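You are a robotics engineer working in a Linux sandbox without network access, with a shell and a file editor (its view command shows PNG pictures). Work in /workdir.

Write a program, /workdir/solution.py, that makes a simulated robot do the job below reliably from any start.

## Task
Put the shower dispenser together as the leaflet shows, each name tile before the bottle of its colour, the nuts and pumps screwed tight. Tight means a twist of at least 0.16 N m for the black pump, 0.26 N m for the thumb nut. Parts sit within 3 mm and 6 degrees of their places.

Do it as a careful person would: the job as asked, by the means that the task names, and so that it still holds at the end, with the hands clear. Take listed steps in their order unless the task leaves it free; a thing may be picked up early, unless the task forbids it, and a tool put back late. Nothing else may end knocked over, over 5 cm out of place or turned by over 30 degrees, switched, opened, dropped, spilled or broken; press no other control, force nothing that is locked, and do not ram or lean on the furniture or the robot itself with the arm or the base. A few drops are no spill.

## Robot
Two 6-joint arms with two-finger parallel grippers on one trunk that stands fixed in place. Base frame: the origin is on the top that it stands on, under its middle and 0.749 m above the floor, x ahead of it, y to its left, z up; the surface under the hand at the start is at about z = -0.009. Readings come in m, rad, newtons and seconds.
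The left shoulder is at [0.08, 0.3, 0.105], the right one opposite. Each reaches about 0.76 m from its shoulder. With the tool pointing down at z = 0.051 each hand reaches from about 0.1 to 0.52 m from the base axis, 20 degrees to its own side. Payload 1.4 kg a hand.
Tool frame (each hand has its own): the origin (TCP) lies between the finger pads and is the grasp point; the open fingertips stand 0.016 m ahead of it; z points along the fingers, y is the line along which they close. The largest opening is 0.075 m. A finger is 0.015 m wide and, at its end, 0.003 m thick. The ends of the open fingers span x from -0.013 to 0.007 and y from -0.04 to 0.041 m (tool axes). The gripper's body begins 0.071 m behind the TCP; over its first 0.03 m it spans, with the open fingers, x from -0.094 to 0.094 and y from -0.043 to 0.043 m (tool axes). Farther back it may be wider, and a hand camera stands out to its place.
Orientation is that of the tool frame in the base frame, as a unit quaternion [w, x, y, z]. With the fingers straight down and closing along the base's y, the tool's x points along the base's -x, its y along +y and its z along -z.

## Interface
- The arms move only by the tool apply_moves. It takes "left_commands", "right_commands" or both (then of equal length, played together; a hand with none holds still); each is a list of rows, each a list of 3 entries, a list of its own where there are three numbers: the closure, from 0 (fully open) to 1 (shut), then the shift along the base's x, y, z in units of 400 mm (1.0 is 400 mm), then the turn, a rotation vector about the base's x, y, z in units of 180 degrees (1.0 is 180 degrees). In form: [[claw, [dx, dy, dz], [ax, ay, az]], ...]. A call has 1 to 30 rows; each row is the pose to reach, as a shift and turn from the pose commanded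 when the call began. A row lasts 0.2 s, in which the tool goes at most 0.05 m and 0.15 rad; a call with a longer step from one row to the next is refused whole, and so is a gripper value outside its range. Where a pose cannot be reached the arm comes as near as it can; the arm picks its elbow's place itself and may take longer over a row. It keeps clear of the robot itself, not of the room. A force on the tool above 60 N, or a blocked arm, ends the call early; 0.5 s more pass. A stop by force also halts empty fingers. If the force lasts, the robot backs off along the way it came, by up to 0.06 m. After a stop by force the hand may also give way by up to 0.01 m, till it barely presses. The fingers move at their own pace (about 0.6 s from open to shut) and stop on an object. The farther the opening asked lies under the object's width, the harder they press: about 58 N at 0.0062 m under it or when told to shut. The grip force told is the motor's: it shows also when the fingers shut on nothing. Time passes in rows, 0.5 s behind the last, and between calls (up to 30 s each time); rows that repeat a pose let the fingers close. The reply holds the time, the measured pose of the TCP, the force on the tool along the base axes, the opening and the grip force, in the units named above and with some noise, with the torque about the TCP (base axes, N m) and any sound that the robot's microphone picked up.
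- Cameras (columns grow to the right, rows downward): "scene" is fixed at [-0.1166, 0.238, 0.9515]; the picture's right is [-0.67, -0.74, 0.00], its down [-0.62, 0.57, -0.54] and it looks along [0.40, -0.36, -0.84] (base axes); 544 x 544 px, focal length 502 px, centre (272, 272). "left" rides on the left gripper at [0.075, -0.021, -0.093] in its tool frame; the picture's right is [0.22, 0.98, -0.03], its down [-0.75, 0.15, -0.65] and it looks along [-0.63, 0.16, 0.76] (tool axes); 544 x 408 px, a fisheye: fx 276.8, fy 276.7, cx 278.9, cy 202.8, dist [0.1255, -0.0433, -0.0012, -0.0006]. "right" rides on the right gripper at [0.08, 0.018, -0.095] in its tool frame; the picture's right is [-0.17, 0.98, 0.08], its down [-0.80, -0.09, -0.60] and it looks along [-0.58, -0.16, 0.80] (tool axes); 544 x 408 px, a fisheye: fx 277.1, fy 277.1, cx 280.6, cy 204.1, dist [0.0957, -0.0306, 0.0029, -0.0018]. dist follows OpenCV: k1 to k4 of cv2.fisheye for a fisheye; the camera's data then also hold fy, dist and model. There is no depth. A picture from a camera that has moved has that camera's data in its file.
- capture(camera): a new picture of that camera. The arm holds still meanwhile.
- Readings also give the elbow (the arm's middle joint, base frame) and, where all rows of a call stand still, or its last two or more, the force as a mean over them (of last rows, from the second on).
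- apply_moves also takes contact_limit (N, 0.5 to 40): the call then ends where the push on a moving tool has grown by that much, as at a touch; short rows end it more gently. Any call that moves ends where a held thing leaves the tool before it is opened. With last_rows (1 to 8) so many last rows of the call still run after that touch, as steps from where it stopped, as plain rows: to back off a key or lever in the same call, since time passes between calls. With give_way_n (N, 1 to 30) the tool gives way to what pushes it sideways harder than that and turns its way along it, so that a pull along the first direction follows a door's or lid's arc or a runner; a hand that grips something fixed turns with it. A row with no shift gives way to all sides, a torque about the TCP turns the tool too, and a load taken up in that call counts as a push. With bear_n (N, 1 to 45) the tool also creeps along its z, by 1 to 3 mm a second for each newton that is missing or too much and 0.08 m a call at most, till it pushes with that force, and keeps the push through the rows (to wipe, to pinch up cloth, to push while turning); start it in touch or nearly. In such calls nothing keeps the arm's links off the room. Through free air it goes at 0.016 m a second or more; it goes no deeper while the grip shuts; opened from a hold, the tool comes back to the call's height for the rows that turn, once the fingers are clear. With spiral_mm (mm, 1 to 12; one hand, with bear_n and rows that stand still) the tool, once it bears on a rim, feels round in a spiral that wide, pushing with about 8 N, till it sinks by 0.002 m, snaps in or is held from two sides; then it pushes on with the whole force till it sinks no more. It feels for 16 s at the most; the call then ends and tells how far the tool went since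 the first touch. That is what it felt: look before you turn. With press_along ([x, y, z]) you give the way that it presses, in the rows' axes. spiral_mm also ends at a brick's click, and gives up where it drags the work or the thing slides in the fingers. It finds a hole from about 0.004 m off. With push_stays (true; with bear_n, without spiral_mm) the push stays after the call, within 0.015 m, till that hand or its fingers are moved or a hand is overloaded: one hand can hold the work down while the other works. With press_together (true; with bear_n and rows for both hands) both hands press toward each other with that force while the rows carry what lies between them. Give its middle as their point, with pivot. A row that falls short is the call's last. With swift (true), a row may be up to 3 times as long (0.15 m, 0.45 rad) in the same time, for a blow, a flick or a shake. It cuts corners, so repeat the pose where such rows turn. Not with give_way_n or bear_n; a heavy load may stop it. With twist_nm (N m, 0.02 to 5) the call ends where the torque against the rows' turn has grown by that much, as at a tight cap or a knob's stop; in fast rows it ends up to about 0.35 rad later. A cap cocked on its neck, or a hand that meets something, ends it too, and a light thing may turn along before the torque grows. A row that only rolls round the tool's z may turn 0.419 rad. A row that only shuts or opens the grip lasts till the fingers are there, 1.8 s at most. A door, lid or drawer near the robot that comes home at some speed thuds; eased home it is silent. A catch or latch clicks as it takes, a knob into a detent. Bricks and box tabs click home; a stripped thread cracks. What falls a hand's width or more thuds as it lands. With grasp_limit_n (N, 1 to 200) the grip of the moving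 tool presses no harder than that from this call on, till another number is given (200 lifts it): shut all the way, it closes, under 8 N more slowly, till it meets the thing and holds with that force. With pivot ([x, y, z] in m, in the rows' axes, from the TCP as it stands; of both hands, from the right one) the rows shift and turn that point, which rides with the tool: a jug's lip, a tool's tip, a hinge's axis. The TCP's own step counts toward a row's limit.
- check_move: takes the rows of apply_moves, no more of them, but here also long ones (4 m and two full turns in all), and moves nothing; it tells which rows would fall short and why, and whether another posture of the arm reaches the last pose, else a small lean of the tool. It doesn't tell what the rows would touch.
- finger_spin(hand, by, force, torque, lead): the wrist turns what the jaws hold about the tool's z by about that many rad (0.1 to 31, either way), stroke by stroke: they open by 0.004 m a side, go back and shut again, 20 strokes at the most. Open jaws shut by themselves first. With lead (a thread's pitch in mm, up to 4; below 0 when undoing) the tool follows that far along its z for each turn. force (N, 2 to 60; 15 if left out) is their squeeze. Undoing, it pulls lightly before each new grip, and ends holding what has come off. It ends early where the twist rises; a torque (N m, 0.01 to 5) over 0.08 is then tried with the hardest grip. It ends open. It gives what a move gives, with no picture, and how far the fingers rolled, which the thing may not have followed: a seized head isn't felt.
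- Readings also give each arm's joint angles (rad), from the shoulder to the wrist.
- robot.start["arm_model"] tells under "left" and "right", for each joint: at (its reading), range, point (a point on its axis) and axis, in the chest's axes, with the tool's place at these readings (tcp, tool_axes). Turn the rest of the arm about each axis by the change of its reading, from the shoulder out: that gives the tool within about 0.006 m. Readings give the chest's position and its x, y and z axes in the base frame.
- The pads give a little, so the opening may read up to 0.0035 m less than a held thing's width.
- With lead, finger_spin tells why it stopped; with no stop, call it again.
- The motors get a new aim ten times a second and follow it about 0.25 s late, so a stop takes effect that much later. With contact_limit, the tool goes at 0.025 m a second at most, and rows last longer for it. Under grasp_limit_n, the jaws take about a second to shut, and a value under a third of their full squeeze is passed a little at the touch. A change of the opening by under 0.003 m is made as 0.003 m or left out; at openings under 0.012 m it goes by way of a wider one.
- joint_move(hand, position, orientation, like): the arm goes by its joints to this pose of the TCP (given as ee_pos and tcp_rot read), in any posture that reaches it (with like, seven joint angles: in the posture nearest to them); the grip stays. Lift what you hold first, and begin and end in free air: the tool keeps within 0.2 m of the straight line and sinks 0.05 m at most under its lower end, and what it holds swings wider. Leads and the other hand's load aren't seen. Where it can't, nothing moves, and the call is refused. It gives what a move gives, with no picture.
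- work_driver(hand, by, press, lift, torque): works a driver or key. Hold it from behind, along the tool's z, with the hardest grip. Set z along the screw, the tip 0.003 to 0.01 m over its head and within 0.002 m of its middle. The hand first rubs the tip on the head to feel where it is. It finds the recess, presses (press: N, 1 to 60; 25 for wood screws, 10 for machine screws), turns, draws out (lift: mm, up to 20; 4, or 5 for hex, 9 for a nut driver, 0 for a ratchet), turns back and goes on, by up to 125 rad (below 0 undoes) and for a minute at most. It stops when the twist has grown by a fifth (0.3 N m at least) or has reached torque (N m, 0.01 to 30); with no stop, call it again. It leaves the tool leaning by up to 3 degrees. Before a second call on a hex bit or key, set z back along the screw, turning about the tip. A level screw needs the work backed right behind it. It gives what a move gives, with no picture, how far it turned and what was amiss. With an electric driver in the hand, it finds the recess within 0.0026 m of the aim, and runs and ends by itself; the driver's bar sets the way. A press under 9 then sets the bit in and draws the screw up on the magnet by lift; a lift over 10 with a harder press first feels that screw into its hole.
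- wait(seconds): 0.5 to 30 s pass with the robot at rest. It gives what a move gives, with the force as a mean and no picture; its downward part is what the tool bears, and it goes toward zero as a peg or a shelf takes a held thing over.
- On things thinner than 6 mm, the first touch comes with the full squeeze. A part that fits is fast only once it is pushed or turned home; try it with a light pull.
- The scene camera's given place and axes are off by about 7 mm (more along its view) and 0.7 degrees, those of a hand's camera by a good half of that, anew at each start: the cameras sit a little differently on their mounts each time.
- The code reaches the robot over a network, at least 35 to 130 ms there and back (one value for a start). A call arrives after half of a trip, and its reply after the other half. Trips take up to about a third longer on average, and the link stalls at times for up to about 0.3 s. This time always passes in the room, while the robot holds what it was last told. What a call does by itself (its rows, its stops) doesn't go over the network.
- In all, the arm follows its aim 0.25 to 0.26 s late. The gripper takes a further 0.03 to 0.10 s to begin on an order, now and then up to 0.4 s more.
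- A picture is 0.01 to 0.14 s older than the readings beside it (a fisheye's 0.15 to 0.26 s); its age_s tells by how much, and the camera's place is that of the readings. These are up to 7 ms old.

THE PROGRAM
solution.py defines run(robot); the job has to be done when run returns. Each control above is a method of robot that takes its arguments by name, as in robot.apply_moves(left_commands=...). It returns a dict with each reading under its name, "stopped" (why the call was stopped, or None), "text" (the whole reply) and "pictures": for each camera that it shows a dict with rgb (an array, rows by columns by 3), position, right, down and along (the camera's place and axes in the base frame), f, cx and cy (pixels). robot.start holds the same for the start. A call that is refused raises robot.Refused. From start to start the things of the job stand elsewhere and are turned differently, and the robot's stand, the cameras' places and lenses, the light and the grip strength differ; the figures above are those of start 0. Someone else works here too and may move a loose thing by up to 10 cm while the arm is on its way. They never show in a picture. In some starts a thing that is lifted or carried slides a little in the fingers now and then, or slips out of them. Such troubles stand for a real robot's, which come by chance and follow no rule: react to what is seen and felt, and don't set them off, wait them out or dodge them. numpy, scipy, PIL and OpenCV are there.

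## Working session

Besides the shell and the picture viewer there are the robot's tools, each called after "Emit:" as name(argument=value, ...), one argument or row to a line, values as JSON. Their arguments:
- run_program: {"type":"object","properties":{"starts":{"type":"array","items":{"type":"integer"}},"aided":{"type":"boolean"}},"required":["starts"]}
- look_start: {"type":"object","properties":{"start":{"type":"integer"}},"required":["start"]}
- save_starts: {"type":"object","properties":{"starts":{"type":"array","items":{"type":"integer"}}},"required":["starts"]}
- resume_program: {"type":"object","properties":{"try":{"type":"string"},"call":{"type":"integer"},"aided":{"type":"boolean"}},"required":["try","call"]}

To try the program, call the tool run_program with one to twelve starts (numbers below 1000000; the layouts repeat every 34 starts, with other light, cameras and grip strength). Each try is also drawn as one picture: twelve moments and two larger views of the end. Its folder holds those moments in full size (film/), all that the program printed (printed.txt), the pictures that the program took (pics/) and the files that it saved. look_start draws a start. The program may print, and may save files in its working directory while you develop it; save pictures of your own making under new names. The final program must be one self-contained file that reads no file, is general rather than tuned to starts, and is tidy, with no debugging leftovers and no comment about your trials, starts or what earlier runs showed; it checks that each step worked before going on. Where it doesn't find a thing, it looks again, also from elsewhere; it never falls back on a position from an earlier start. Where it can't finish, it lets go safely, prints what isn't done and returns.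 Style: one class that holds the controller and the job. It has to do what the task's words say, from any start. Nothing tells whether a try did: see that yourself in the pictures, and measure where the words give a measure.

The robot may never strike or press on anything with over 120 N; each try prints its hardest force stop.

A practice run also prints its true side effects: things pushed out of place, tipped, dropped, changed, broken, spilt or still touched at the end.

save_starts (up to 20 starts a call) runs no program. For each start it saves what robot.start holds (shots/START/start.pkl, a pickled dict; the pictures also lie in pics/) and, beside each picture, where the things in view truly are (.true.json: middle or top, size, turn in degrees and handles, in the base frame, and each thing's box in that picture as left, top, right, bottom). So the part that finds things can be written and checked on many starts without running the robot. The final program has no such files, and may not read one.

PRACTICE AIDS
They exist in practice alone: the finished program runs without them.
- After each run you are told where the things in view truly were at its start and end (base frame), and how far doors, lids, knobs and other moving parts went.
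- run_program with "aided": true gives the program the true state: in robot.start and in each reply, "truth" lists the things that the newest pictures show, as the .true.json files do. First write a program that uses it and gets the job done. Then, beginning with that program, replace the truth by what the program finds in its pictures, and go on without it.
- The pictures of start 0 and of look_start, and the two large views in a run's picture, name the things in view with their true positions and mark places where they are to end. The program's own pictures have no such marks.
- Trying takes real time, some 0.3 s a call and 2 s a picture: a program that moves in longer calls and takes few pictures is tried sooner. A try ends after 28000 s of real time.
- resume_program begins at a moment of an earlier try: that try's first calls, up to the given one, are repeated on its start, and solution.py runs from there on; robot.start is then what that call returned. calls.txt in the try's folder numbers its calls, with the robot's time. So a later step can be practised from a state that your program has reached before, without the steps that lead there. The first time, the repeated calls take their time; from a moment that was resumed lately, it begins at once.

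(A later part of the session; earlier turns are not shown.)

```bash
cd /workdir; cat src/00_geometry.py src/10_arm.py src/20_shapes.py src/25_parts.py
```

```text
"""Assemble the shower dispenser with two soft arms and their hand cameras.

The arms first look over the table and calibrate their joints and cameras on its
pattern. Parts are found and followed by fitting their outlines to the pictures.
Each part is then taken, carried and fitted in the order of the leaflet: bottles,
locking bar, thumb nuts, pumps, name tiles.

Poses are 4 x 4 matrices in the base frame, with z counted from the table's top;
units are m, rad, N and s.
"""
import contextlib
import functools
import itertools
import math
from types import SimpleNamespace as Record

import cv2
import numpy as np
from scipy.sparse.csgraph import dijkstra
from scipy.spatial.transform import Rotation

X, Y, Z = np.eye(3)
DEG = np.pi / 180


# ---------------------------------------------------------------- geometry

def length(v):
    return np.sqrt(np.sum(np.square(v), axis=-1))


def unit(v):
    return v / (length(v)[..., None] + 1e-12)


def dot(a, b):
    return np.sum(a * b, axis=-1)


def shift(x=0.0, y=0.0, z=0.0):
    """Translation; the arguments may be arrays."""
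    offset = np.stack(np.broadcast_arrays(x, y, z), -1)
    pose = np.tile(np.eye(4), offset.shape[:-1] + (1, 1))
    pose[..., :3, 3] = offset
    return pose


def turn(axis, angle):
    """Rotation about the axis "x", "y" or "z"; the angle may be an array."""
    i, j = {"x": (1, 2), "y": (2, 0), "z": (0, 1)}[axis]
    pose = np.tile(np.eye(4), np.shape(angle) + (1, 1))
    pose[..., i, i] = pose[..., j, j] = np.cos(angle)
    pose[..., j, i] = np.sin(angle)
    pose[..., i, j] = -np.sin(angle)
    return pose


def invert(pose):
    return np.linalg.inv(pose)


def apply(pose, points):
    """Points (n x 3) carried by one pose or by a stack of poses."""
    return points @ pose[..., :3, :3].swapaxes(-1, -2) + pose[..., None, :3, 3]


def nudge(pose, step):
    """The pose shifted by step[:3] and turned about its origin by step[3:]."""
    result = pose.copy()
    result[:3, 3] += step[:3]
    result[:3, :3] = Rotation.from_rotvec(step[3:]).as_matrix() @ pose[:3, :3]
    return result


def gap(start, end):
    """The step for nudge that leads from one pose to another."""
    spin = Rotation.from_matrix(end[:3, :3] @ start[:3, :3].T).as_rotvec()
    return np.r_[end[:3, 3] - start[:3, 3], spin]


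def between(start, end, step):
    """Poses on the straight way from start (left out) to end, step (m) or 5 * step (rad) apart at most."""
    whole = gap(start, end)
    count = int(max(length(whole[:3]), length(whole[3:]) / 5) / step) + 1
    return np.array([nudge(start, whole * (n + 1) / count) for n in range(count)])


def yaw_of(pose):
    return np.arctan2(pose[1, 0], pose[0, 0])


def upright(pose):
    return shift(*pose[:3, 3]) @ turn("z", yaw_of(pose))


def grid(*axes):
    """Every combination of the given values, one flat array for each axis."""
    return [a.ravel() for a in np.meshgrid(*axes, indexing="ij")]


def shortest_way(roads, is_open):
    """The nodes on the shortest way from node 0 to node 1 by open roads, given their lengths; None if none is found."""
    is_open = functools.cache(lambda a, b, test=is_open: test([a, b]))
    for _ in range(150):
        onward = dijkstra(roads, indices=1, return_predecessors=True)[1]
        way = [0, onward[0]]
        while way[-1] > 1:
            way.append(onward[way[-1]])
        if way[-1] != 1:
            break
        blocked = [(a, b) for a, b in zip(way, way[1:]) if not is_open(a, b)]
        if not blocked:
            return way
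        for a, b in blocked:
            roads[a, b] = roads[b, a] = 0
    return None
# ---------------------------------------------------------------- the arms
# Joint angles q: swing, shoulder, elbow, wrist pitch, wrist yaw, roll.
# side is 1 for the left arm and -1 for the right one.

UPPER_ARM, FOREARM, WRIST, ELBOW_BEND = 0.264, 0.2522, 0.074, 0.2402
TCP_FROM_WRIST = np.array([0.044, 0.0, 0.1663])
JOINT_LOW = np.array([-2.58, -1.53, 0.3, -1.535, -1.5, -2.055])
JOINT_HIGH = np.array([2.58, 2.05, 3.05, 1.535, 1.5, 2.055])
# The widest opening of the fingers, and by how much they open wider than what they take.
FULL_OPENING, SPARE = 0.075, 0.012
# By how much the hand may be tilted against what is known.
TILT_DOUBT = 0.025
# How far a joint's command must lead it, backward and forward, to overcome its friction; what share of its load
# adds to that friction; and by what share of the lead the joint jerks when it comes free.
DEAD_BAND = np.array([(0.8, 0.85, 0.85, 1.35, 0.95, 0.95), (0.65, 0.4, 0.45, 1.3, 0.95, 0.95)]) * DEG
LOAD_FRICTION = np.array([[0.175], [0.125]])
JERK = np.array([0.08, 0.14, 0.12, 0.07, 0.06, 0.05])
STIFFNESS = np.array([80, 80, 80, 40, 10, 10])
JOINT_SETS = np.array(list(itertools.product((0, 1), repeat=6))[1:])
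# Expected value and spread of what is calibrated: six joint offsets, four flexes under weight and
# three plays; the camera's shift and turn on its mount; the shift and turn of the arm's base.
JOINT_TRIMS, CAMERA_TRIMS, BASE_TRIMS = np.s_[:13], np.s_[13:19], np.s_[19:]
TRIM_MEAN = np.r_[np.zeros(6), np.array([0.035, 0.03, 0.19, 0.18, 0.09, 0.05, 0.18]) * DEG,
                  np.zeros(6), 0, 0, 0.005, 0, -DEG, 0]
TRIM_SPREAD = np.r_[np.array([0.4, 0.5, 1, 1.7, 1.5, 2.5, 0.015, 0.02, 0.05, 0.07, 0.04, 0.06, 0.1]) * DEG,
                    0.005, 0.003, 0.005, np.full(3, 0.25 * DEG), 0.01, 0.004, 0.006, np.array([0.2, 0.4, 0.1]) * DEG]


def linkage(base, q):
    """A point on each joint's axis, these axes, and the tool's pose."""
    swing, shoulder, elbow, pitch, yaw, roll = np.moveaxis(np.asarray(q, float), -1, 0)
    plane = base @ turn("z", swing)
    out, across, up, origin = np.moveaxis(plane[..., :3, :], -1, 0)
    points = [origin, origin + 0.02 * out]
    for size, angle in ((UPPER_ARM, shoulder), (FOREARM, shoulder + elbow - ELBOW_BEND),
                        (WRIST, shoulder + elbow + pitch)):
        points.append(points[-1] + size * (np.sin(angle)[..., None] * out + np.cos(angle)[..., None] * up))
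    wrist = plane @ turn("y", shoulder + elbow + pitch)
    tool = wrist @ turn("x", yaw) @ turn("z", roll)
    tool[..., :3, 3] = points[-1] + tool[..., :3, :3] @ TCP_FROM_WRIST
    axes = [up, across, across, across, wrist[..., :3, 0], tool[..., :3, 2]]
    return np.stack(points + points[-1:], -2), np.stack(axes, -2), tool


def tool_pose(base, q):
    return linkage(base, q)[2]


def joint_angles(base, tool):
    """Inverse kinematics, elbow up; NaN where the pose is too far away."""
    tool = invert(base) @ tool
    wrist = tool[..., :3, 3] - tool[..., :3, :3] @ TCP_FROM_WRIST
    swing = np.arctan2(wrist[..., 1], wrist[..., 0])
    local = turn("z", -swing) @ tool
    slope = np.arctan2(local[..., 0, 2], local[..., 2, 2]) % (2 * np.pi)
    out = length(wrist[..., :2]) - 0.02 - WRIST * np.sin(slope)
    up = wrist[..., 2] - WRIST * np.cos(slope)
    cosine = (out ** 2 + up ** 2 - UPPER_ARM ** 2 - FOREARM ** 2) / (2 * UPPER_ARM * FOREARM)
    bend = np.arccos(np.where(np.abs(cosine) <= 1, cosine, np.nan))
    shoulder = np.arctan2(out, up) - np.arctan2(FOREARM * np.sin(bend), UPPER_ARM + FOREARM * cosine)
    return np.stack([swing, shoulder, bend + ELBOW_BEND, slope - shoulder - bend - ELBOW_BEND,
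                     -np.arcsin(np.clip(local[..., 1, 2], -1, 1)),
                     np.arctan2(local[..., 1, 0], local[..., 1, 1])], -1)


def jacobian(base, q, point):
    """Shift (rows 0-2) and turn (rows 3-5) of a point of the hand for each joint."""
    points, axes, _ = linkage(base, q)
    return np.r_[np.cross(axes, point - points).T, axes.T]


def load_on(q):
    """The torque that the arm's weight puts on each joint."""
    points, axes, tool = linkage(shift(), q)
    masses = np.array([1.47, 0.98, 0.47, 0.4, 0.7])
    centres = np.array([points[1:3].mean(0), points[2:4].mean(0), points[4], points[4] + 0.036 * tool[:3, 2],
                        points[4] + tool[:3, :3] @ [0.005, 0, 0.07]])
    return 9.81 * masses @ np.tril(dot(np.cross(axes, Z), centres[:, None] - points), 1)


def error_terms(q, heading):
    """Matrix from the joint trims to the true joint angles less the readings."""
    load = load_on(q)
    play = np.diag([-heading, 0, 0, np.tanh(load[3] / 0.1), np.tanh(load[4] / 0.1), 0])
    return np.c_[np.eye(6), np.diag(load)[:, 1:5], play[:, [0, 3, 4]]]


def lead_for(arm, q, ways):
    """What to add to the command of joints that are to move in these ways (from -1 to 1), for rows of angles."""
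    bands = DEAD_BAND + arm.drag + [LOAD_FRICTION * np.abs(load_on(row)) / STIFFNESS for row in q]
    return ways * np.where(ways > 0, bands[:, 1], bands[:, 0])


def finger_balls(opening):
    """Balls (x, y, z, radius) that fill the two fingers, in the tool frame."""
    rows = ((0.014, 0.002, (-0.008, -0.002, 0.004)), (0.007, 0.0025, (-0.013, -0.005, 0.003)),
            (-0.002, 0.0035, (-0.02, -0.009, 0.002)), (-0.012, 0.0045, (-0.028, -0.014, 0.001)),
            (-0.024, 0.007, (-0.037, -0.019, -0.001)), (-0.038, 0.01, (-0.048, -0.026, -0.003)),
            (-0.056, 0.014, (-0.07, -0.05, -0.028, -0.006)), (-0.068, 0.009, (-0.092,)))
    return np.array([(x, sign * (opening / 2 + radius), z, radius)
                     for sign in (1, -1) for z, radius, places in rows for x in places])


def hand_balls(side, opening):
    """Balls that fill the fingers, the gripper's body and its camera."""
    plate = [(x, y, -0.084, 0.014) for x in (-0.083, -0.058, -0.033, -0.008) for y in (-0.03, 0, 0.03)]
    racks = [(-0.097, y, -0.068, 0.009) for y in (-0.02, 0, 0.02)]
    motor = [(-0.044, 0, z, 0.033) for z in (-0.11, -0.14, -0.175)]
    stalk = [(x, -0.2 * x * side, -0.122, 0.012) for x in (0, 0.025, 0.05)]
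    return np.r_[finger_balls(opening), plate, racks, motor, stalk, [(0.087, -0.017 * side, -0.108, 0.024)]]


def carry(poses, balls):
    """The balls, once for each pose."""
    return np.dstack([apply(poses, balls[:, :3]), np.tile(balls[:, 3], (len(poses), 1))])


def link_balls(points, axes):
    """Balls that fill the arm from the shoulder to the wrist, in the base frame."""
    shoulder, elbow, knuckle, wrist = (points[..., i, :] for i in range(1, 5))
    crown = elbow + 0.06 * unit(np.cross(knuckle - elbow, axes[..., 1, :]))
    centres = ([shoulder + k * (elbow - shoulder) for k in (0, 0.27, 0.52, 0.76, 1)]
               + [crown + k * (knuckle - crown) for k in (0.15, 0.36, 0.57, 0.78, 1)]
               + [wrist + 0.07 * unit(np.cross(wrist - knuckle, axes[..., 1, :]))])
    centres = np.stack(centres, -2)
    radii = np.array([0.045, 0.042, 0.042, 0.042, 0.055, 0.055, 0.04, 0.04, 0.04, 0.045, 0.042])
    return np.concatenate([centres, np.broadcast_to(radii[:, None], centres.shape[:-1] + (1,))], -1)


def subdivide(path, step):
    """The joint path, less its start, in steps of at most step (m) and 3 * step (rad) of the tool."""
    steps = []
    for start, end in zip(path, path[1:]):
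        poses = tool_pose(shift(), np.linspace(start, end, 9))
        change = np.diff(poses, axis=0)
        fastest = max(length(change[:, :3, 3]).max(), length(length(change[:, :3, :3])).max() / 18 ** 0.5)
        steps.extend(np.linspace(start, end, int(8.2 * fastest / step) + 2)[1:])
    return np.array(steps)
# ---------------------------------------------------------------- shapes
# A piece is a pair (solids, edges).
# A solid is a row: centre, half sizes, and 0 for a box, 2 for a cylinder along z or 3 for a ball.
# An edge sample is a row: point, tangent (anticlockwise round its face), normal of
# its face, normal of the face beyond, rounding radius, and the colour weights by
# which the inside stands out from the outside (zero if that isn't known).

ANY, DARK, LIGHT, YELLOW = (0, 0, 0), (-0.58, -0.58, -0.58), (0.58, 0.58, 0.58), (0.7, 0.35, -1.05)


def edge_rows(points, tangent, face, beyond, rounding, contrast):
    columns = [np.broadcast_to(c, points.shape) for c in (points, tangent, face, beyond)]
    return np.c_[np.hstack(columns), np.full(len(points), rounding), np.broadcast_to(contrast, points.shape)]


def line(start, end, face, beyond, step, rounding=0.0, contrast=ANY):
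    start, end = np.asarray(start, float), np.asarray(end, float)
    count = max(1, round(length(end - start) / step))
    points = start + (np.arange(count)[:, None] + 0.5) / count * (end - start)
    return edge_rows(points, unit(end - start), face, beyond, rounding, contrast)


def rim(centre, radius, facing=1, contrast=DARK, flat=True, count=16):
    """A circle that faces up or down: a hole in a face (flat) or a cylinder's end."""
    radial = turn("z", np.arange(count) * 2 * np.pi / count)[:, :3, 0]
    points, face, tangent = centre + radius * radial, facing * Z, np.cross(facing * Z, radial)
    edges = edge_rows(points, tangent, face, face if flat else radial, 0, contrast)
    if not flat:
        edges = np.r_[edges, edge_rows(points, -tangent, radial, face, 0, contrast)]
    return np.zeros((0, 7)), edges


def recess(centre, size_x, size_y, step, contrast=DARK):
    """The rim of a rectangular recess in a face that looks up."""
    corners = centre + np.array([(1, 1, 0), (-1, 1, 0), (-1, -1, 0), (1, -1, 0)]) * [size_x / 2, size_y / 2, 0]
    return np.zeros((0, 7)), np.vstack([line(corners[i - 1], corners[i], Z, Z, step, 0, contrast) for i in range(4)])


def box(centre, size, step, rounding=0.0, contrast=ANY):
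    half = np.array(size) / 2
    edges = []
    for face, beyond in itertools.permutations([X, Y, Z, -X, -Y, -Z], 2):
        along = np.cross(face, beyond) * (half - rounding)
        if along.any():
            middle = centre + (face + beyond) * (half - rounding)
            edges.append(line(middle - along, middle + along, face, beyond, step, rounding, contrast))
    return np.array([[*centre, *half, 0]]), np.vstack(edges)


def cylinder(x, y, bottom, top, radius, step, contrast=ANY, ends=(1, -1), count=16):
    low, high = np.array([x, y, bottom]), np.array([x, y, top])
    edges = [line(a, b, 0 * Z, 0 * Z, step, radius, contrast) for a, b in ((low, high), (high, low))]
    edges += [rim(high if end > 0 else low, radius, end, contrast, False, count)[1] for end in ends]
    return np.array([[*(low + high) / 2, radius, radius, (top - bottom) / 2, 2]]), np.vstack(edges)


def cluster(balls):
    return np.c_[balls[:, [0, 1, 2, 3, 3, 3]], np.full(len(balls), 3)], np.zeros((0, 16))


def make_shape(pieces, scale=1.0):
    solids, edges = (np.vstack(rows) for rows in zip(*pieces))
    solids[:, :6] *= scale
    edges[:, [0, 1, 2, 12]] *= scale
    low, high = (solids[:, :3] - solids[:, 3:6]).min(0), (solids[:, :3] + solids[:, 3:6]).max(0)
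    return Record(solids=solids, edges=edges, low=low, high=high, centre=(low + high) / 2,
                  radius=length(high - low) / 2)


def moved(shape, offset):
    """The shape as a piece of a larger one."""
    return shape.solids + np.r_[offset, np.zeros(4)], shape.edges + np.r_[offset, np.zeros(13)]


def centre_of(thing):
    return thing.pose[:3, :3] @ thing.shape.centre + thing.pose[:3, 3]


def corners_of(thing):
    """The eight corners of each of the thing's solids."""
    signs = np.array(grid(*[(-1, 1)] * 3)).T
    return apply(thing.pose, thing.shape.solids[:, None, :3] + signs * thing.shape.solids[:, None, 3:6])


def distance_to(solids, points):
    """Signed distance of points from the solids."""
    nearest = np.full(len(points), np.inf)
    for solid in solids:
        outside, curved = np.abs(points - solid[:3]) - solid[3:6], int(solid[6])
        if curved:
            outside = np.c_[length(points[:, :curved] - solid[:curved]) - solid[3], outside[:, curved:]]
        nearest = np.minimum(nearest, length(np.maximum(outside, 0)) + np.minimum(outside.max(1), 0))
    return nearest


def clearance(balls, thing):
    """For each row of balls (x, y, z, radius), its distance from the thing, if that is under 0.04."""
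    shape, distance = thing.shape, np.full(balls.shape[:2], 0.04)
    local = (balls[..., :3] - thing.pose[:3, 3]) @ thing.pose[:3, :3]
    outside = np.abs(local - shape.centre) - (shape.high - shape.centre)
    near = np.maximum(np.maximum(outside[..., 0], outside[..., 1]), outside[..., 2]) < balls[..., 3] + 0.04
    if near.any():
        distance[near] = distance_to(shape.solids, local[near]) - balls[near, 3]
    return distance.min(1)


def hidden_by(shape, pose, eye, points, margin):
    """Which points the shape, grown by the margin, hides from the eye."""
    origin = (eye - pose[:3, 3]) @ pose[:3, :3] - shape.solids[:, :3]
    ray = ((points - eye) @ pose[:3, :3] + 1e-9)[:, None]
    half = np.maximum(shape.solids[:, 3:6] + margin, 1e-4)
    middle, spread = -origin / ray, np.abs(half / ray)
    enter, leave = (middle - spread).max(-1), (middle + spread).min(-1)
    square = dot(ray[..., :2], ray[..., :2])
    middle = -dot(ray[..., :2], origin[:, :2]) / square
    spread = middle ** 2 - (dot(origin[:, :2], origin[:, :2]) - half[:, 0] ** 2) / square
    spread = np.where(shape.solids[:, 6] > 0, np.sqrt(np.maximum(spread, 0)), np.inf)
    enter, leave = np.maximum(enter, middle - spread), np.minimum(leave, middle + spread)
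    reached = np.minimum(leave, enter + 5 * max(margin, 0) / length(ray))
    return ((enter < leave) & (leave > 0) & (reached < 1)).any(1)
# ---------------------------------------------------------------- the dispenser
# Nominal sizes; one common scale is measured on the stand. The stand's x runs from
# left to right, its y from the name tiles to the bottles. A part's origin is the
# middle of its underside (for a pump, of its collar's).

PITCH, ROW_Y, SLOT_Y, POST_X = 0.0751, 0.016, -0.0402, 0.1302
FLOOR_Z, PLATE_Z, POST_Z, STUD_Z = 0.008, 0.028, 0.114, 0.13
BODY_Z, NECK_Z, BAR_Z, BOSS_Z, NUT_Z = 0.1044, 0.132, 0.006, 0.004, 0.015
COLLAR_Z, TUBE_Z, TILE_Z = 0.0185, -0.085, 0.034
TABLE_SIZE, LEAFLET_SIZE, LEAFLET_SLOPE = (1.3, 0.85), (0.42, 0.3), 60 * DEG
PLACES = (-PITCH, 0, PITCH)
# The range of turns in which a thing's front faces the robot.
FACING = (-165 * DEG, -15 * DEG)
# Where step 2 shows the three bottles, in parts of the leaflet's half width and of its height.
LEAFLET_BOTTLES = np.array([(-0.32, 0.685, 0), (-0.228, 0.675, 0), (-0.135, 0.665, 0)])
# For each kind of thing: how many there are, and what share of its outline must be seen.
STOCK = {"stand": (1, 0.55), "pump holder": (1, 0.2), "tile holder": (1, 0.35), "bar": (1, 0.56),
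         "bottle": (3, 0.42), "tile": (3, 0.35), "pump": (3, 0.38), "nut": (2, 0.33)}
COLOURED = ("bottle", "tile")

# Where the parts come to rest in the stand, in the order of the leaflet.
SEATS = {"bottle": [(x, ROW_Y, FLOOR_Z) for x in PLACES], "bar": [(0, ROW_Y, POST_Z)],
         "nut": [(x, ROW_Y, 0.1266) for x in (-POST_X, POST_X)],
         "pump": [(x, ROW_Y, 0.1315) for x in (0, -PITCH, PITCH)],
         "tile": [(x, SLOT_Y, 0.016) for x in PLACES]}
# For what is screwed: its turns and its travel till it is home, the twist that it needs, and its turn in each row.
THREADS = {"nut": Record(turns=6.3, travel=0.0066, torque=0.26, pace=0.11),
           "pump": Record(turns=2.0, travel=0.0065, torque=0.16, pace=0.07)}


def pieces_of(kind):
    if kind == "stand":
        pieces = [box((0, 0, PLATE_Z / 2), (0.3, 0.11, PLATE_Z), 0.009)]
        for x in PLACES:
            pieces += [recess((x, ROW_Y, PLATE_Z), 0.0497, 0.0497, 0.0085),
                       recess((x, SLOT_Y, PLATE_Z), 0.0475, 0.0074, 0.008)]
        for x in (-POST_X, POST_X):
            pieces += [cylinder(x, ROW_Y, PLATE_Z, POST_Z, 0.007, 0.01, ends=()),
                       cylinder(x, ROW_Y, POST_Z, STUD_Z, 0.003, 0.005, ends=())]
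        return pieces
    if kind == "bottle":
        return [box((0, 0, BODY_Z / 2), (0.0477, 0.0477, BODY_Z), 0.0062, 0.0035),
                cylinder(0, 0, BODY_Z, NECK_Z, 0.011, 0.003, ends=()), rim(NECK_Z * Z, 0.0077, count=36)]
    if kind == "bar":
        strips = ((0, 0.0159, 0.2895, 0.0059), (PITCH / 2, 0, 0.049, 0.026), (0.1164, 0, 0.0567, 0.026))
        solids = [box((k * x, k * y, BAR_Z / 2), (*size, BAR_Z), 1)[0] for x, y, *size in strips for k in (1, -1)]
        return ([(np.vstack(solids), box((0, 0, BAR_Z / 2), (0.2895, 0.0377, BAR_Z), 0.009)[1])]
                + [rim((x, 0, BAR_Z), 0.013, contrast=ANY) for x in PLACES]
                + [rim((x, 0, BAR_Z), 0.004, count=8) for x in (-POST_X, POST_X)])
    if kind == "nut":
        return [cylinder(0, 0, BOSS_Z, NUT_Z, 0.013, 0.004, YELLOW, count=32), rim(NUT_Z * Z, 0.0032, count=10),
                cylinder(0, 0, 0, BOSS_Z, 0.008, 0.004, YELLOW, (-1,)), rim(0 * Z, 0.0032, -1, count=10)]
    if kind == "pump":
        return [cylinder(0, 0, 0, COLLAR_Z, 0.0154, 0.004, DARK), cylinder(0, 0, 0.034, 0.045, 0.0103, 0.004, DARK),
                cylinder(0, 0, COLLAR_Z, 0.034, 0.0045, 0.014, ends=()),
                cylinder(0, 0, TUBE_Z, 0, 0.0022, 0.005, ANY, (-1,), 6),
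                box((0.019, 0, 0.0413), (0.022, 0.0057, 0.0057), 0.003, 0.0024, DARK)]
    if kind == "tile":
        return [box((0, 0, TILE_Z / 2), (0.046, 0.006, TILE_Z), 0.003)]
    if kind == "tile holder":
        return [box((0, 0, 0.008), (0.22, 0.05, 0.016), 0.008, contrast=YELLOW)]
    if kind == "pump holder":
        return [box(centre, size, 0.01, contrast=YELLOW) for centre, size in (
            ((0, 0, 0.004), (0.21, 0.08, 0.008)), ((0, 0, 0.095), (0.21, 0.05, 0.01)),
            ((-0.1, 0, 0.05), (0.01, 0.05, 0.1)), ((0.1, 0, 0.05), (0.01, 0.05, 0.1)))]
    if kind == "bar rest":
        return [box((x, 0, 0.006), (0.02, 0.05, 0.012), 1) for x in (-0.09, 0.09)]
    if kind == "table":
        return [(box((0, 0, -0.02), TABLE_SIZE + (0.04,), 1)[0], recess(0 * Z, *TABLE_SIZE, 0.02, ANY)[1])]
    if kind == "walls":
        return [box(centre, (2, 2, 2), 9) for centre in ((-1.8, 0, 0), (1.75, 0, 0), (0, 1.42, 0))]
    behind = box((0, LEAFLET_SIZE[1] / 2, -0.05), LEAFLET_SIZE + (0.1,), 1)[0]
    return [(behind, recess((0, LEAFLET_SIZE[1] / 2, 0), *LEAFLET_SIZE, 0.01, LIGHT)[1])]


def rests_of(kind, scale):
    """The ways in which a thing may lie on the table, the usual one first."""
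    return {
        "bottle": [shift(), shift(z=0.024 * scale) @ turn("y", 90 * DEG)],
        "bar": [shift(z=0.012 * scale), shift()],
        "nut": [shift(), shift(z=0.013 * scale) @ turn("y", 90 * DEG)],
        "pump": [shift(z=0.018 * scale) @ turn("y", -98 * DEG), shift(z=0.024 * scale) @ turn("y", -92 * DEG)],
        "tile": [shift(z=0.003 * scale) @ turn("x", 90 * DEG), shift()],
        "pump holder": [shift(), shift(z=0.105 * scale) @ turn("y", 90 * DEG)],
    }.get(kind, [shift()])


def make_thing(kind, pose, scale=1.0, pieces=None):
    """A thing in the room. Once it is fitted, seat is its pose in the stand's frame."""
    return Record(kind=kind, pose=pose, shape=make_shape(pieces or pieces_of(kind), scale), seat=None,
                  inspected=False, failures=[], turned=0.0, tight=kind not in THREADS)


def hand_of(arm):
    """The gripper, as a thing that hides others."""
    fingers = [box((x, sign * (arm.opening + thick) / 2, z), (0.012 - 2 * x, thick, size), 1) for sign in (1, -1)
               for x, z, thick, size in ((-0.006, 0.008, 0.006, 0.018), (-0.017, -0.014, 0.012, 0.028))]
    return make_thing("robot", arm.tool, pieces=fingers + [box((-0.04, 0, -0.13), (0.092, 0.08, 0.204), 1),
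                                                           box((0.05, 0, -0.115), (0.12, 0.07, 0.05), 1)])


def robot_fixtures(arms):
    """The scene camera's pole and the arms' feet."""
    ends = [cylinder(x, 0, bottom, top, radius, 1) for x, bottom, top, radius in (
        (0, 0, 0.065, 0.058), (0, 0, 0.12, 0.044), (-0.155, 0.52, 1, 0.07))]
    foot = [box((0, 0, -0.08), size, 1) for size in ((0.048, 0.228, 0.08), (0.088, 0.2, 0.08), (0.088, 0.11, 0.18))]
    return [make_thing("robot", shift(), pieces=ends),
            make_thing("robot", shift(z=0.105) @ turn("y", -0.346), pieces=[cylinder(0, 0, 0, 0.46, 0.027, 1)]),
            *(make_thing("robot", arm.base, pieces=foot) for arm in arms)]
```

```bash
cd /workdir; cat src/45_grips.py src/50_motion.py src/55_paths.py src/65_planning.py
```

```text
# ---------------------------------------------------------------- grips

def hold(height, width, out, cost=0.0, around=0, flip=0):
    """A place for the fingers on a part.

    It has the height of the point held, the part's width there, how far out on the fingers the point lies, a cost,
    and the turns (deg) of the fingers round the part's axis and round its front.
    """
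    return height, width, out, cost, around, flip


# turns: the ways round its axis (deg) in which the part is the same to the fingers.
# leans: of the tool against the part's axis (deg), the best one first; above zero the camera is on top.
# back: how far the open hand stands off. lever: how far from its axis the part has to fit.
# mouths: where it may stick on the way down: the height over its seat, the level on the part that sticks, its play.
# tilts: by how much (deg) its top may lean to the stand's front as it goes in.
GRIPS = {
    "bottle": Record(turns=range(0, 360, 90), tilts=(0,),
                     holds=(hold(0.09, 0.0475, 0), hold(0.07, 0.0475, 0), hold(0.05, 0.0475, 0, 0.5),
                            hold(0.092, 0.0475, 0.012, 3), *(hold(0.12, 0.022, 0.007, 8, way) for way in (0, 30, 60))),
                     leans=(0, -85, -70, -55, -40, -30, -20, -10, 10, 20, 30, 45, 60, 70, 80),
                     back=0.045, weight=0.8, lever=0.024, mouths=((0.02, 0, 0.0012),)),
    "bar": Record(turns=(0, 180), tilts=(0, 2, 4), holds=(hold(0.006, 0.038, 0.008), hold(0.006, 0.038, 0.0115, 2)),
                  leans=(0, -40, -30, -20, -10, 10, 20, 30, 40),
                  back=0.035, weight=1.5, lever=0.09, mouths=((0.026, 0, 0.0015), (0.016, 0, 0.0011))),
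    "nut": Record(turns=range(0, 360, 15), tilts=(0,),
                  holds=(hold(0.0105, 0.026, 0.008), hold(0.0125, 0.026, 0.008, 0.5), hold(0.005, 0.026, 0.01, 4)),
                  leans=(0, -139, -80, -65, -50, -40, -30, -20, -10, 10, 20, 35, 54, 65, 80, 145),
                  back=0.035, weight=0.3, lever=0.007, mouths=((0.0034, 0, 0.001),)),
    "pump": Record(turns=range(0, 360, 12), tilts=(0,),
                   holds=(hold(0.011, 0.031, 0.007), hold(0.005, 0.031, 0.009, 1), hold(0.014, 0.031, 0.01, 0.7),
                          hold(-0.03, 0.0044, 0.008, 4), hold(-0.055, 0.0044, 0.008, 5),
                          hold(-0.078, 0.0044, 0.008, 7), hold(0.04, 0.02, 0.009, 8)),
                   leans=(-60, -130, -115, -100, -88, -80, -70, -48, -36, 36, 48, 60, 72, 84, 100, 115, 130),
                   back=0.04, weight=0.3, lever=0.01, mouths=((0.0935, TUBE_Z, 0.004), (0.0085, 0, 0.0012))),
    "tile": Record(turns=(0, 180), tilts=(0, 3, 6),
                   holds=(hold(0.026, 0.046, 0.007, 0, 90), hold(0.03, 0.046, 0.009, 0.5, 90),
                          hold(0.027, 0.046, 0.0138, 2, 90), hold(0.028, 0.006, 0.006, 3),
                          hold(0.022, 0.046, 0.0195, 6, 90), hold(0.017, 0.034, 0.018, 7, 90, 90)),
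                   leans=(-35, -115, -100, -85, -72, -60, -53, -46, -25, -15, 0, 15, 25, 35, 46, 53, 70, 85, 100, 115),
                   back=0.035, weight=0.1, lever=0.03, mouths=((0.012, 0, 0.0009),)),
}
# How far a part is raised off the table before it is carried.
LIFT = 0.025


def grips_of(part, scale):
    """The ways (hold and lean x turn) to hold the part: the tool's poses in its frame, the widths and the costs."""
    spec, solids = GRIPS[part.kind], part.shape.solids
    ways = np.array([(*place, lean * DEG) for place in spec.holds for lean in spec.leans])
    ways[:, :2] *= scale
    height, width, out, cost, around, flip, lean = ways.T[..., None]
    poses = (shift(z=height) @ turn("y", flip * DEG) @ turn("z", (around + spec.turns) * DEG)
             @ turn("y", np.pi + lean) @ shift(0.002, 0, -out))
    out_of_sight = 60 * np.maximum(-height * np.sin(lean) - 0.025, 0)
    edge_on = 12 * np.maximum(1 - np.abs(lean / DEG - 36) / 35, 0) * (part.kind == "tile") * (around > 0)
    costs = np.tile(cost + out_of_sight + edge_on + (np.abs(lean) - np.abs(lean[0])) ** 2, len(spec.turns))
    for row, tools, (level, size, *_) in zip(costs, poses, ways):
        untouched = solids[(solids[:, 0] != 0) | (np.abs(solids[:, 2] - level) > solids[:, 5] + 1e-6)]
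        for bodies, opening, margin in ((solids, size + SPARE, 0.003), (untouched, size, 0.0048 * scale)):
            balls = carry(tools, hand_balls(0, opening)).reshape(-1, 4)
            free = distance_to(bodies, balls[:, :3]) - balls[:, 3]
            row[free.reshape(len(row), -1).min(1) < margin] = np.inf
    return poses, np.broadcast_to(width, costs.shape), costs


def squeeze(free, snug, least, price):
    """The cost of so little room: 5 where it is snug, then up to the price more, and infinite under the least."""
    cost = 5 * snug / np.maximum(free, snug) + price * np.maximum(snug - free, 0) / (snug - least)
    return np.where(free > least, cost, np.inf)


def rise_of(part, scale):
    """How far over its seat the part is lined up."""
    return GRIPS[part.kind].mouths[0][0] * scale + 0.011
# ---------------------------------------------------------------- the job

# How much more twist is given than is asked for.
TWIST_MARGIN = 1.25
PARKED = np.array([0, -0.45, 1.15, 1.33, 0, 0])
# Postures (shoulder to roll) that keep the hand high and near its base, and the swings to look from.
SURVEY = (((-0.1, 1.3, 1.45, -0.8, 1.9), (-1.4, -0.7, 0, 0.7, 1.4)), ((-0.5, 1.9, 1.45, -1.2, 1.7), (1.2, 0, -1.2)),
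          ((-0.3, 1.45, 1.45, 0, 0), (-0.8, 0, 0.8)), ((-0.5, 1.9, 1.45, 1.2, -1.7), (1.2, 0, -1.2)),
          ((-0.1, 1.3, 1.45, 0.8, -1.9), (-1.4, -0.7, 0, 0.7, 1.4)))


class DispenserAssembly:
    """Controls both arms and does the job. A step that doesn't work raises RuntimeError."""

    def __init__(self, robot):
        self.robot = robot
        self.random = np.random.default_rng(0)
        self.arms = [make_arm(robot.start, "left", 1), make_arm(robot.start, "right", -1)]
        self.things = []
        self.stand = self.table = self.order = self.reply = self.move = None
        self.scale = 1.0
        self.read(robot.start)

    # ------------------------------------------------------------ moving

    def read(self, reply):
        """Take in the readings and work out where the hands truly are."""
        self.reply = reply
        for arm in self.arms:
            reading = read_joints(reply, arm.name, arm.side)
            arm.heading = np.clip(arm.heading + (reading[0] - arm.reading[0]) / TRIM_MEAN[10], -1, 1)
            arm.reading = reading
            arm.q = reading + self.error(arm, reading)
            arm.tool = tool_pose(arm.base, arm.q)
            arm.opening = reply[arm.name + "_gripper_width"]
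            if arm.part:
                arm.part.pose = arm.tool @ invert(arm.grasp)

    def error(self, arm, q):
        return error_terms(q, arm.heading) @ arm.trim[JOINT_TRIMS]

    def sag(self, arm, q):
        """How far the joints give under the part that the hand holds."""
        weight = GRIPS[arm.part.kind].weight if arm.part else 0.0
        return -weight * jacobian(arm.base, q, tool_pose(arm.base, q)[:3, 3])[2] / STIFFNESS

    def send(self, arm, aims, **options):
        """Command these true joint angles, one row for each; says whether a limit on the twist ended the move."""
        if not (self.room(arm, np.array(aims)) > -0.15).all():
            raise RuntimeError("a pose is out of reach")
        commands = np.clip([q - self.error(arm, q) - self.sag(arm, q) for q in aims], JOINT_LOW, JOINT_HIGH)
        commands = subdivide([arm.command, *commands], 0.048)
        for first in range(0, len(commands), 30):
            origin, batch = tool_pose(arm.stated_base, arm.command), commands[first:first + 30]
            steps = [gap(origin, pose) for pose in tool_pose(arm.stated_base, batch)]
            rows = [[arm.closure, (step[:3] / 0.4).tolist(), (step[3:] / np.pi).tolist()] for step in steps]
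            self.read(self.robot.apply_moves(**{arm.name + "_commands": rows}, **options))
            arm.command, stop = batch[-1], self.reply["stopped"] or ""
            if stop or "out of reach" in self.reply["text"]:
                self.hold_still(arm)
                if "torque" not in stop and (stop or length(arm.reading - commands[-1]) > 0.08):
                    raise RuntimeError(stop or "the %s arm falls short" % arm.name)
                return bool(stop)
        return False

    def hold_still(self, stopped):
        """Make the measured poses the commanded ones, which are unknown for both arms once one has been stopped."""
        for arm in (self.other(stopped), stopped):
            arm.command = arm.reading
            with contextlib.suppress(self.robot.Refused):
                self.read(self.robot.joint_move(hand=arm.name, position=self.reply[arm.name + "_ee_pos"],
                                                orientation=self.reply[arm.name + "_tcp_rot"],
                                                like=self.reply[arm.name + "_joint angles"]))

    def follow(self, arm, aims):
        """Move through these joint angles, each joint's command leading by its friction."""
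        leading = aims + 0.88 * lead_for(arm, aims, np.tanh(np.diff([arm.q, *aims], axis=0) * len(aims) / 0.004))
        self.send(arm, [*leading, leading[-1], leading[-1], aims[-1]])

    def glide(self, arm, goal, step=0.008):
        """Move the tool in a straight line, by step (m) in each row."""
        self.follow(arm, joint_angles(arm.base, between(arm.tool, goal, step)))

    def settle(self, arm, goal, tolerance=0.001, point=0 * Z, weights=np.diag([1, 1, 0.5, 0.03, 0.03, 0.03])):
        """Coax a few joints at a time through their friction until this point of the tool is where it should be.

        What the friction turns out to be beyond the expected is kept as the arm's drag.
        """
        goal = goal @ shift(*point)
        choices = weights @ jacobian(arm.base, arm.q, goal[:3, 3]) * JOINT_SETS[:, None]
        for _ in range(9):
            miss, start = weights @ gap(arm.tool @ shift(*point), goal), arm.q
            if np.abs(miss).max() < tolerance:
                return
            steps = np.linalg.pinv(choices) @ miss * JOINT_SETS
            leads = lead_for(arm, [start], np.sign(steps))
            doubts = JERK * np.abs(leads) + 0.1 * np.abs(steps)
            left = np.c_[dot(choices, steps[:, None]) - miss, length(choices * doubts[:, None])]
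            best = (length(left) + (self.room(arm, start + steps) < min(self.room(arm, start), -0.005) - 1e-4)).argmin()
            step = steps[best] / max(1, length(steps[best]) / 0.08)
            self.send(arm, [start + step + np.clip(0.2 * step, -0.002, 0.002) + leads[best]] * 3 + [start + step])
            made = (arm.q - start) * np.sign(step)
            lack = np.clip(0.6 * (np.abs(step) - made), -0.008, 0.008) + 0.0015 * (made < 0.0015)
            arm.drag = np.clip(arm.drag + lack * [step < 0, step > 0], -0.5 * DEAD_BAND, 0.025)
        arm.drag = 0.5 * arm.drag

    def dip(self, arm, depth):
        """Lower or raise the hand by the shoulder alone, which keeps its aim."""
        angle = -depth / jacobian(arm.base, arm.q, arm.tool[:3, 3])[2, 1]
        self.follow(arm, arm.q + np.outer(np.linspace(0, angle, 5)[1:], np.eye(6)[1]))

    def open_to(self, arm, opening, force=200):
        arm.closure = float(np.clip(1 - opening / FULL_OPENING, 0, 1))
        for _ in range(4):
            self.send(arm, [arm.q] * 2, grasp_limit_n=force)
            if abs(arm.opening - opening) < 0.003 or self.reply[arm.name + "_finger_force"] > min(0.8 * force, 25):
                return
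    # ------------------------------------------------------------ keeping clear

    def other(self, arm):
        return self.arms[arm is self.arms[0]]

    def besides(self, *excepted):
        return [thing for thing in self.things if not any(thing is other for other in excepted)]

    def room(self, arm, q):
        """How far the joints are from their limits; negative where they can't take these angles."""
        points, axes, _ = linkage(shift(), q)
        outreach = dot(points[..., 4, :], np.cross(axes[..., 1, :], Z))
        q = q - arm.trim[:6]
        room = np.minimum(np.minimum(q - JOINT_LOW, JOINT_HIGH - q).min(-1) - 0.03, 4 * (outreach - 0.06))
        return np.nan_to_num(room, nan=-1.0)

    def balls(self, arm, q, opening=None):
        """Balls that fill the hand (as it is, or empty with this opening) and the arm, for each row of joint angles."""
        points, axes, tool = linkage(arm.base, q)
        local = hand_balls(arm.side, opening or arm.opening)
        local[:, 3] += TILT_DOUBT * np.maximum(-local[:, 2], 0)
        if arm.part and not opening:
            edges = arm.part.shape.edges[::7]
            local = np.r_[local, np.c_[apply(invert(arm.grasp), edges[:, :3]), edges[:, 12]]]
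        return carry(tool, local), link_balls(points, axes)

    def clearances(self, arm, q, things, opening=None):
        """For each row of joint angles, the distances (up to 0.04) to each thing, to both arms and to the table.

        With an opening, this looks ahead to an empty hand that works while the other arm is parked.
        While a bottle is unaccounted for, the table counts as that high.
        """
        hand, links = self.balls(arm, q, opening)
        balls = np.concatenate([hand, links[:, 2:]], 1)
        posture = PARKED if opening else self.other(arm).q
        others = np.concatenate(self.balls(self.other(arm), posture[None]), 1)[0]
        others = np.r_[others[others[:, 3] > 0.013], others[::6]] + [0, 0, 0, 0.013]
        other = make_thing("robot", shift(), pieces=[cluster(others)])
        columns = [clearance(balls, thing) for thing in [*things, other]]
        offsets, upper_arm = hand[..., :3] - links[:, :1, :3], links[:, 3:4, :3] - links[:, :1, :3]
        offsets -= np.clip(dot(offsets, upper_arm) / dot(upper_arm, upper_arm), 0, 1)[..., None] * upper_arm
        table = 0.12 * (self.missing("bottle") > 0)
        columns += [(length(offsets) - hand[..., 3]).min(1) - 0.045, (balls[..., 2] - balls[..., 3]).min(1) - table]
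        return np.minimum(np.stack(columns, 1), 0.04)

    def route(self, arm, goal):
        """A clear joint path to the goal: the shortest in a random road map, whose roads are tested as needed."""
        if not self.room(arm, goal) > -0.03:
            raise RuntimeError("a pose is out of reach")
        ends, things = np.array([arm.q, goal]), self.besides(arm.part)
        tightest = self.clearances(arm, ends, things) - 0.002
        least_room = min(0, self.room(arm, ends).min()) - 0.001

        def clear(q):
            away = length(tool_pose(arm.base, q)[:, None, :3, 3] - tool_pose(arm.base, ends)[:, :3, 3])
            margin = np.minimum((tightest + 6 * berth * away[..., None]).min(1), berth)
            return (self.clearances(arm, q, things) > margin).all(1) & (self.room(arm, q) > least_room)

        for count, berth in ((0, 0.02), (150, 0.02), (400, 0.02), (400, 0.01), (900, 0.005)):
            nodes = self.random.dirichlet([0.4] * 3, count) @ [*ends, PARKED]
            nodes += self.random.normal(size=(count, 6)) * self.random.uniform(0.03, 0.2 + count / 1500, (count, 1))
            nodes = np.vstack([nodes, *arm.trail[:count]])
            nodes = np.r_[ends, nodes[clear(nodes)]]
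            roads = length((nodes[:, None] - nodes) * [1, 1, 0.8, 0.6, 0.5, 0.3]) + 0.05
            path = shortest_way(roads ** (1 + count / 1000), lambda pair: clear(subdivide(nodes[pair], 0.008)).all())
            if path:
                arm.trail = [*nodes[path], *arm.trail[:20]]
                return nodes[path]
        raise RuntimeError("there is no clear way for the %s arm" % arm.name)

    def travel(self, arm, goal):
        """Go to these joint angles by a clear way, slowly where it is tight."""
        if not self.other(arm).part and goal is not PARKED:
            self.park(self.other(arm))
        path, aims, arm.drag = self.route(arm, goal), [], 0.0
        for leg in zip(path, path[1:]):
            steps = subdivide(leg, 0.004)
            free = self.clearances(arm, steps, self.besides(arm.part)).min(1)
            rows = np.cumsum(0.004 / np.clip(1.1 * np.minimum(free, 0.008 * np.arange(len(free), 0, -1)), 0.008, 1))
            aims.extend(steps[np.flatnonzero(np.diff(np.floor(rows), append=-1))])
        self.follow(arm, np.array(aims))

    def parked(self, arm):
        return np.abs(arm.q - PARKED).max() < 0.1

    def park(self, arm):
        if not self.parked(arm):
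            self.travel(arm, PARKED)
    # ------------------------------------------------------------ planning

    def access(self, arm, part, tools, widths, rise):
        """What it costs to take or leave the part with the tool in these poses; infinite where it can't be done.

        The last of the margins to joint limits and to other things may be used up, at a high cost.
        Poses like those in which something has gone wrong with this part cost more.
        """
        back, things, cost = GRIPS[part.kind].back, self.besides(part), np.full(tools.shape[:-2], np.inf)
        for width in np.unique(widths):
            chosen = (widths == width) & (np.abs(tools[..., 2, 1]) < 0.7) & (tools[..., 2, 2] < 0)
            chosen[chosen] = self.room(arm, joint_angles(arm.base, tools[chosen])) > 0.01
            poses = tools[chosen]
            stages = [poses @ shift(z=-back * n / 2) for n in range(3)]
            stages += [shift(z=height) @ poses for height in {0, 0.2 * rise, 0.45 * rise, rise}]
            q = joint_angles(arm.base, np.array(stages))
            value = squeeze(self.room(arm, q).min(0), 0.01, -0.02, 10) + 8 * poses[:, 2, 1] ** 2
            for n, angles in enumerate(q):
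                left = np.isfinite(value)
                free = self.clearances(arm, angles[left], things, width + SPARE * (n < 3))
                value[left] += 5 / len(q) * (squeeze(free[:, :-1].min(1), 0.0006, -0.015, 40)
                                             + squeeze(free[:, -1], 0.0004, -0.002, 10))
            cost[chosen] = value
        for failed_arm, tool in part.failures:
            unlike = length(length((tools - tool) * [1.6, 1.6, 1.6, 6]))
            cost += 3 * len(part.failures) * (failed_arm is arm) * np.exp(-unlike ** 2)
        return cost

    def plan_stroke(self, part, eagerness):
        """A grip from which a seated part can be turned far, and how far; a steep tool pushes the stand least."""
        grips, widths, liking = grips_of(part, self.scale)
        costs = np.array([self.access(arm, part, part.pose @ grips, widths, 0) for arm in self.arms])
        costs += self.whim(part, costs.shape)
        onward = np.array([np.roll(costs, n, -1) for n in range(costs.shape[-1] // 2 + 1)])
        angles = np.linspace(0, np.pi, len(onward))[1:]
        costs = np.maximum.accumulate(onward)[1:] + eagerness / angles[:, None, None, None]
        costs += liking + 5 * (1 + grips[..., 2, 2])
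        steps, arm, way, around = np.unravel_index(costs.argmin(), costs.shape)
        return Record(cost=costs.min(), part=part, arm=self.arms[arm], grip=grips[way, around], width=widths[way, 0],
                      angle=angles[steps])

    def behind_stand(self, points, margin=0.0):
        """Which of the points lie where the bottles in the stand keep the hands away."""
        local = apply(invert(self.stand.pose), points)[..., :2]
        return (np.abs(local - (0, 0.08)) < np.add((0.17, 0.07), margin)).all(-1)

    def free_spots(self, part, lying):
        """Poses on the bare table in which the part, found in the pose lying, may be put down for a while.

        A nut that is upside down can't be turned quite onto its side; it is left to tip the rest of the way.
        """
        x, y, yaw = self.random.uniform((0.1, -0.5, 0), (0.5, 0.5, 2 * np.pi), (600, 3)).T
        rests = [shift()] * (part.kind != "pump")
        if lying[2, 2] < 0.5 or not rests:
            side = min(rests_of(part.kind, self.scale), key=lambda rest: rest[2, 2])
            side = nudge(side, np.array([0, 0, 0.004, 0, 16 * DEG, 0]) * (lying[2, 2] < -0.5))
            roll = np.arctan2(side[2, 1], side[2, 0]) - np.arctan2(lying[2, 1], lying[2, 0])
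            rests += list(side @ turn("z", [roll] + [1.8, -1.8] * (part.kind in THREADS)))
        poses = shift(x, y * np.abs(2 * y)) @ turn("z", yaw) @ self.random.choice(rests, len(x))
        points = part.shape.edges[::7, :3]
        balls = carry(poses, np.c_[points, np.full(len(points), 0.02)])
        inside = np.abs(apply(invert(self.table.pose), poses[:, :3, 3])[:, :2]) < np.array(TABLE_SIZE) / 2 - 0.1
        free = np.all([clearance(balls, thing) > 0 for thing in self.besides(part)], 0)
        return poses[free & inside.all(1) & ~self.behind_stand(poses[:, :3, 3], 0.05)][:80]

    def plan(self, part, seat, aside=False):
        """The best next move for a part: to its seat, or (always, if it is to go aside) to a spot on the way there."""
        grips, widths, liking = grips_of(part, self.scale)
        tilts = np.array(GRIPS[part.kind].tilts)
        seated = np.concatenate(seat @ turn("x", tilts[:, None, None] * DEG) @ grips, 1)
        take, fit = (np.array([self.access(arm, part, tools, widths[:, :1], rise) for arm in self.arms]) for tools, rise
                     in ((part.pose @ grips, LIFT), (self.stand.pose @ seated, rise_of(part, self.scale))))
        eyes = (seated @ self.arms[0].camera)[..., :3, 3].reshape(-1, 3)
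        for thing in self.fitted("bottle", "bar"):
            fit += 1.5 * hidden_by(thing.shape, thing.seat, seat[:3, 3], eyes, 0).reshape(fit.shape[1:])
        fit += tilts.repeat(grips.shape[1])
        take, places = take + liking + self.whim(part, take.shape), [None]
        leave = np.broadcast_to(fit.min(-1, keepdims=True), take.shape)[None]
        visit, costs = leave[:0], take + leave + 99 * aside
        for good_enough in (6, 12, 20, 40):
            if costs.min() < good_enough or costs.min() < take.min() + fit.min() + good_enough - 4:
                break
            useful = np.any([cost < cost.min() + good_enough / 2 for cost in (take, leave[0] + liking)], (0, 1))
            useful |= good_enough > 20
            for spots in np.array_split(self.free_spots(part, part.pose), 4):
                places.extend(spots)
                more = np.full((len(spots), *take.shape), np.inf)
                for n, arm in enumerate(self.arms):
                    more[:, n, useful] = self.access(arm, part, spots[:, None] @ grips[useful], widths[useful], LIFT)
                visit = np.r_[visit, more]
            for _ in range(2):
                onward = (visit + liking + leave.min(0)).min((1, 2, 3), keepdims=True)
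                leave = np.r_[leave[:1], visit + onward + 2]
            costs = np.r_[costs[:1], take + leave[1:]]
        place, arm, way, around = np.unravel_index(costs.argmin(), costs.shape)
        return Record(cost=costs.min(), part=part, arm=self.arms[arm], grip=grips[way, around], width=widths[way, 0],
                      spot=places[place], seat=seated[way, fit[arm, way].argmin()] @ invert(grips[way, around]))

    def whim(self, part, shape):
        """Random costs for each arm and way, so that what has failed is tried differently."""
        return min(len(part.failures), 6) * self.random.random(shape[:2] + (1,))
```

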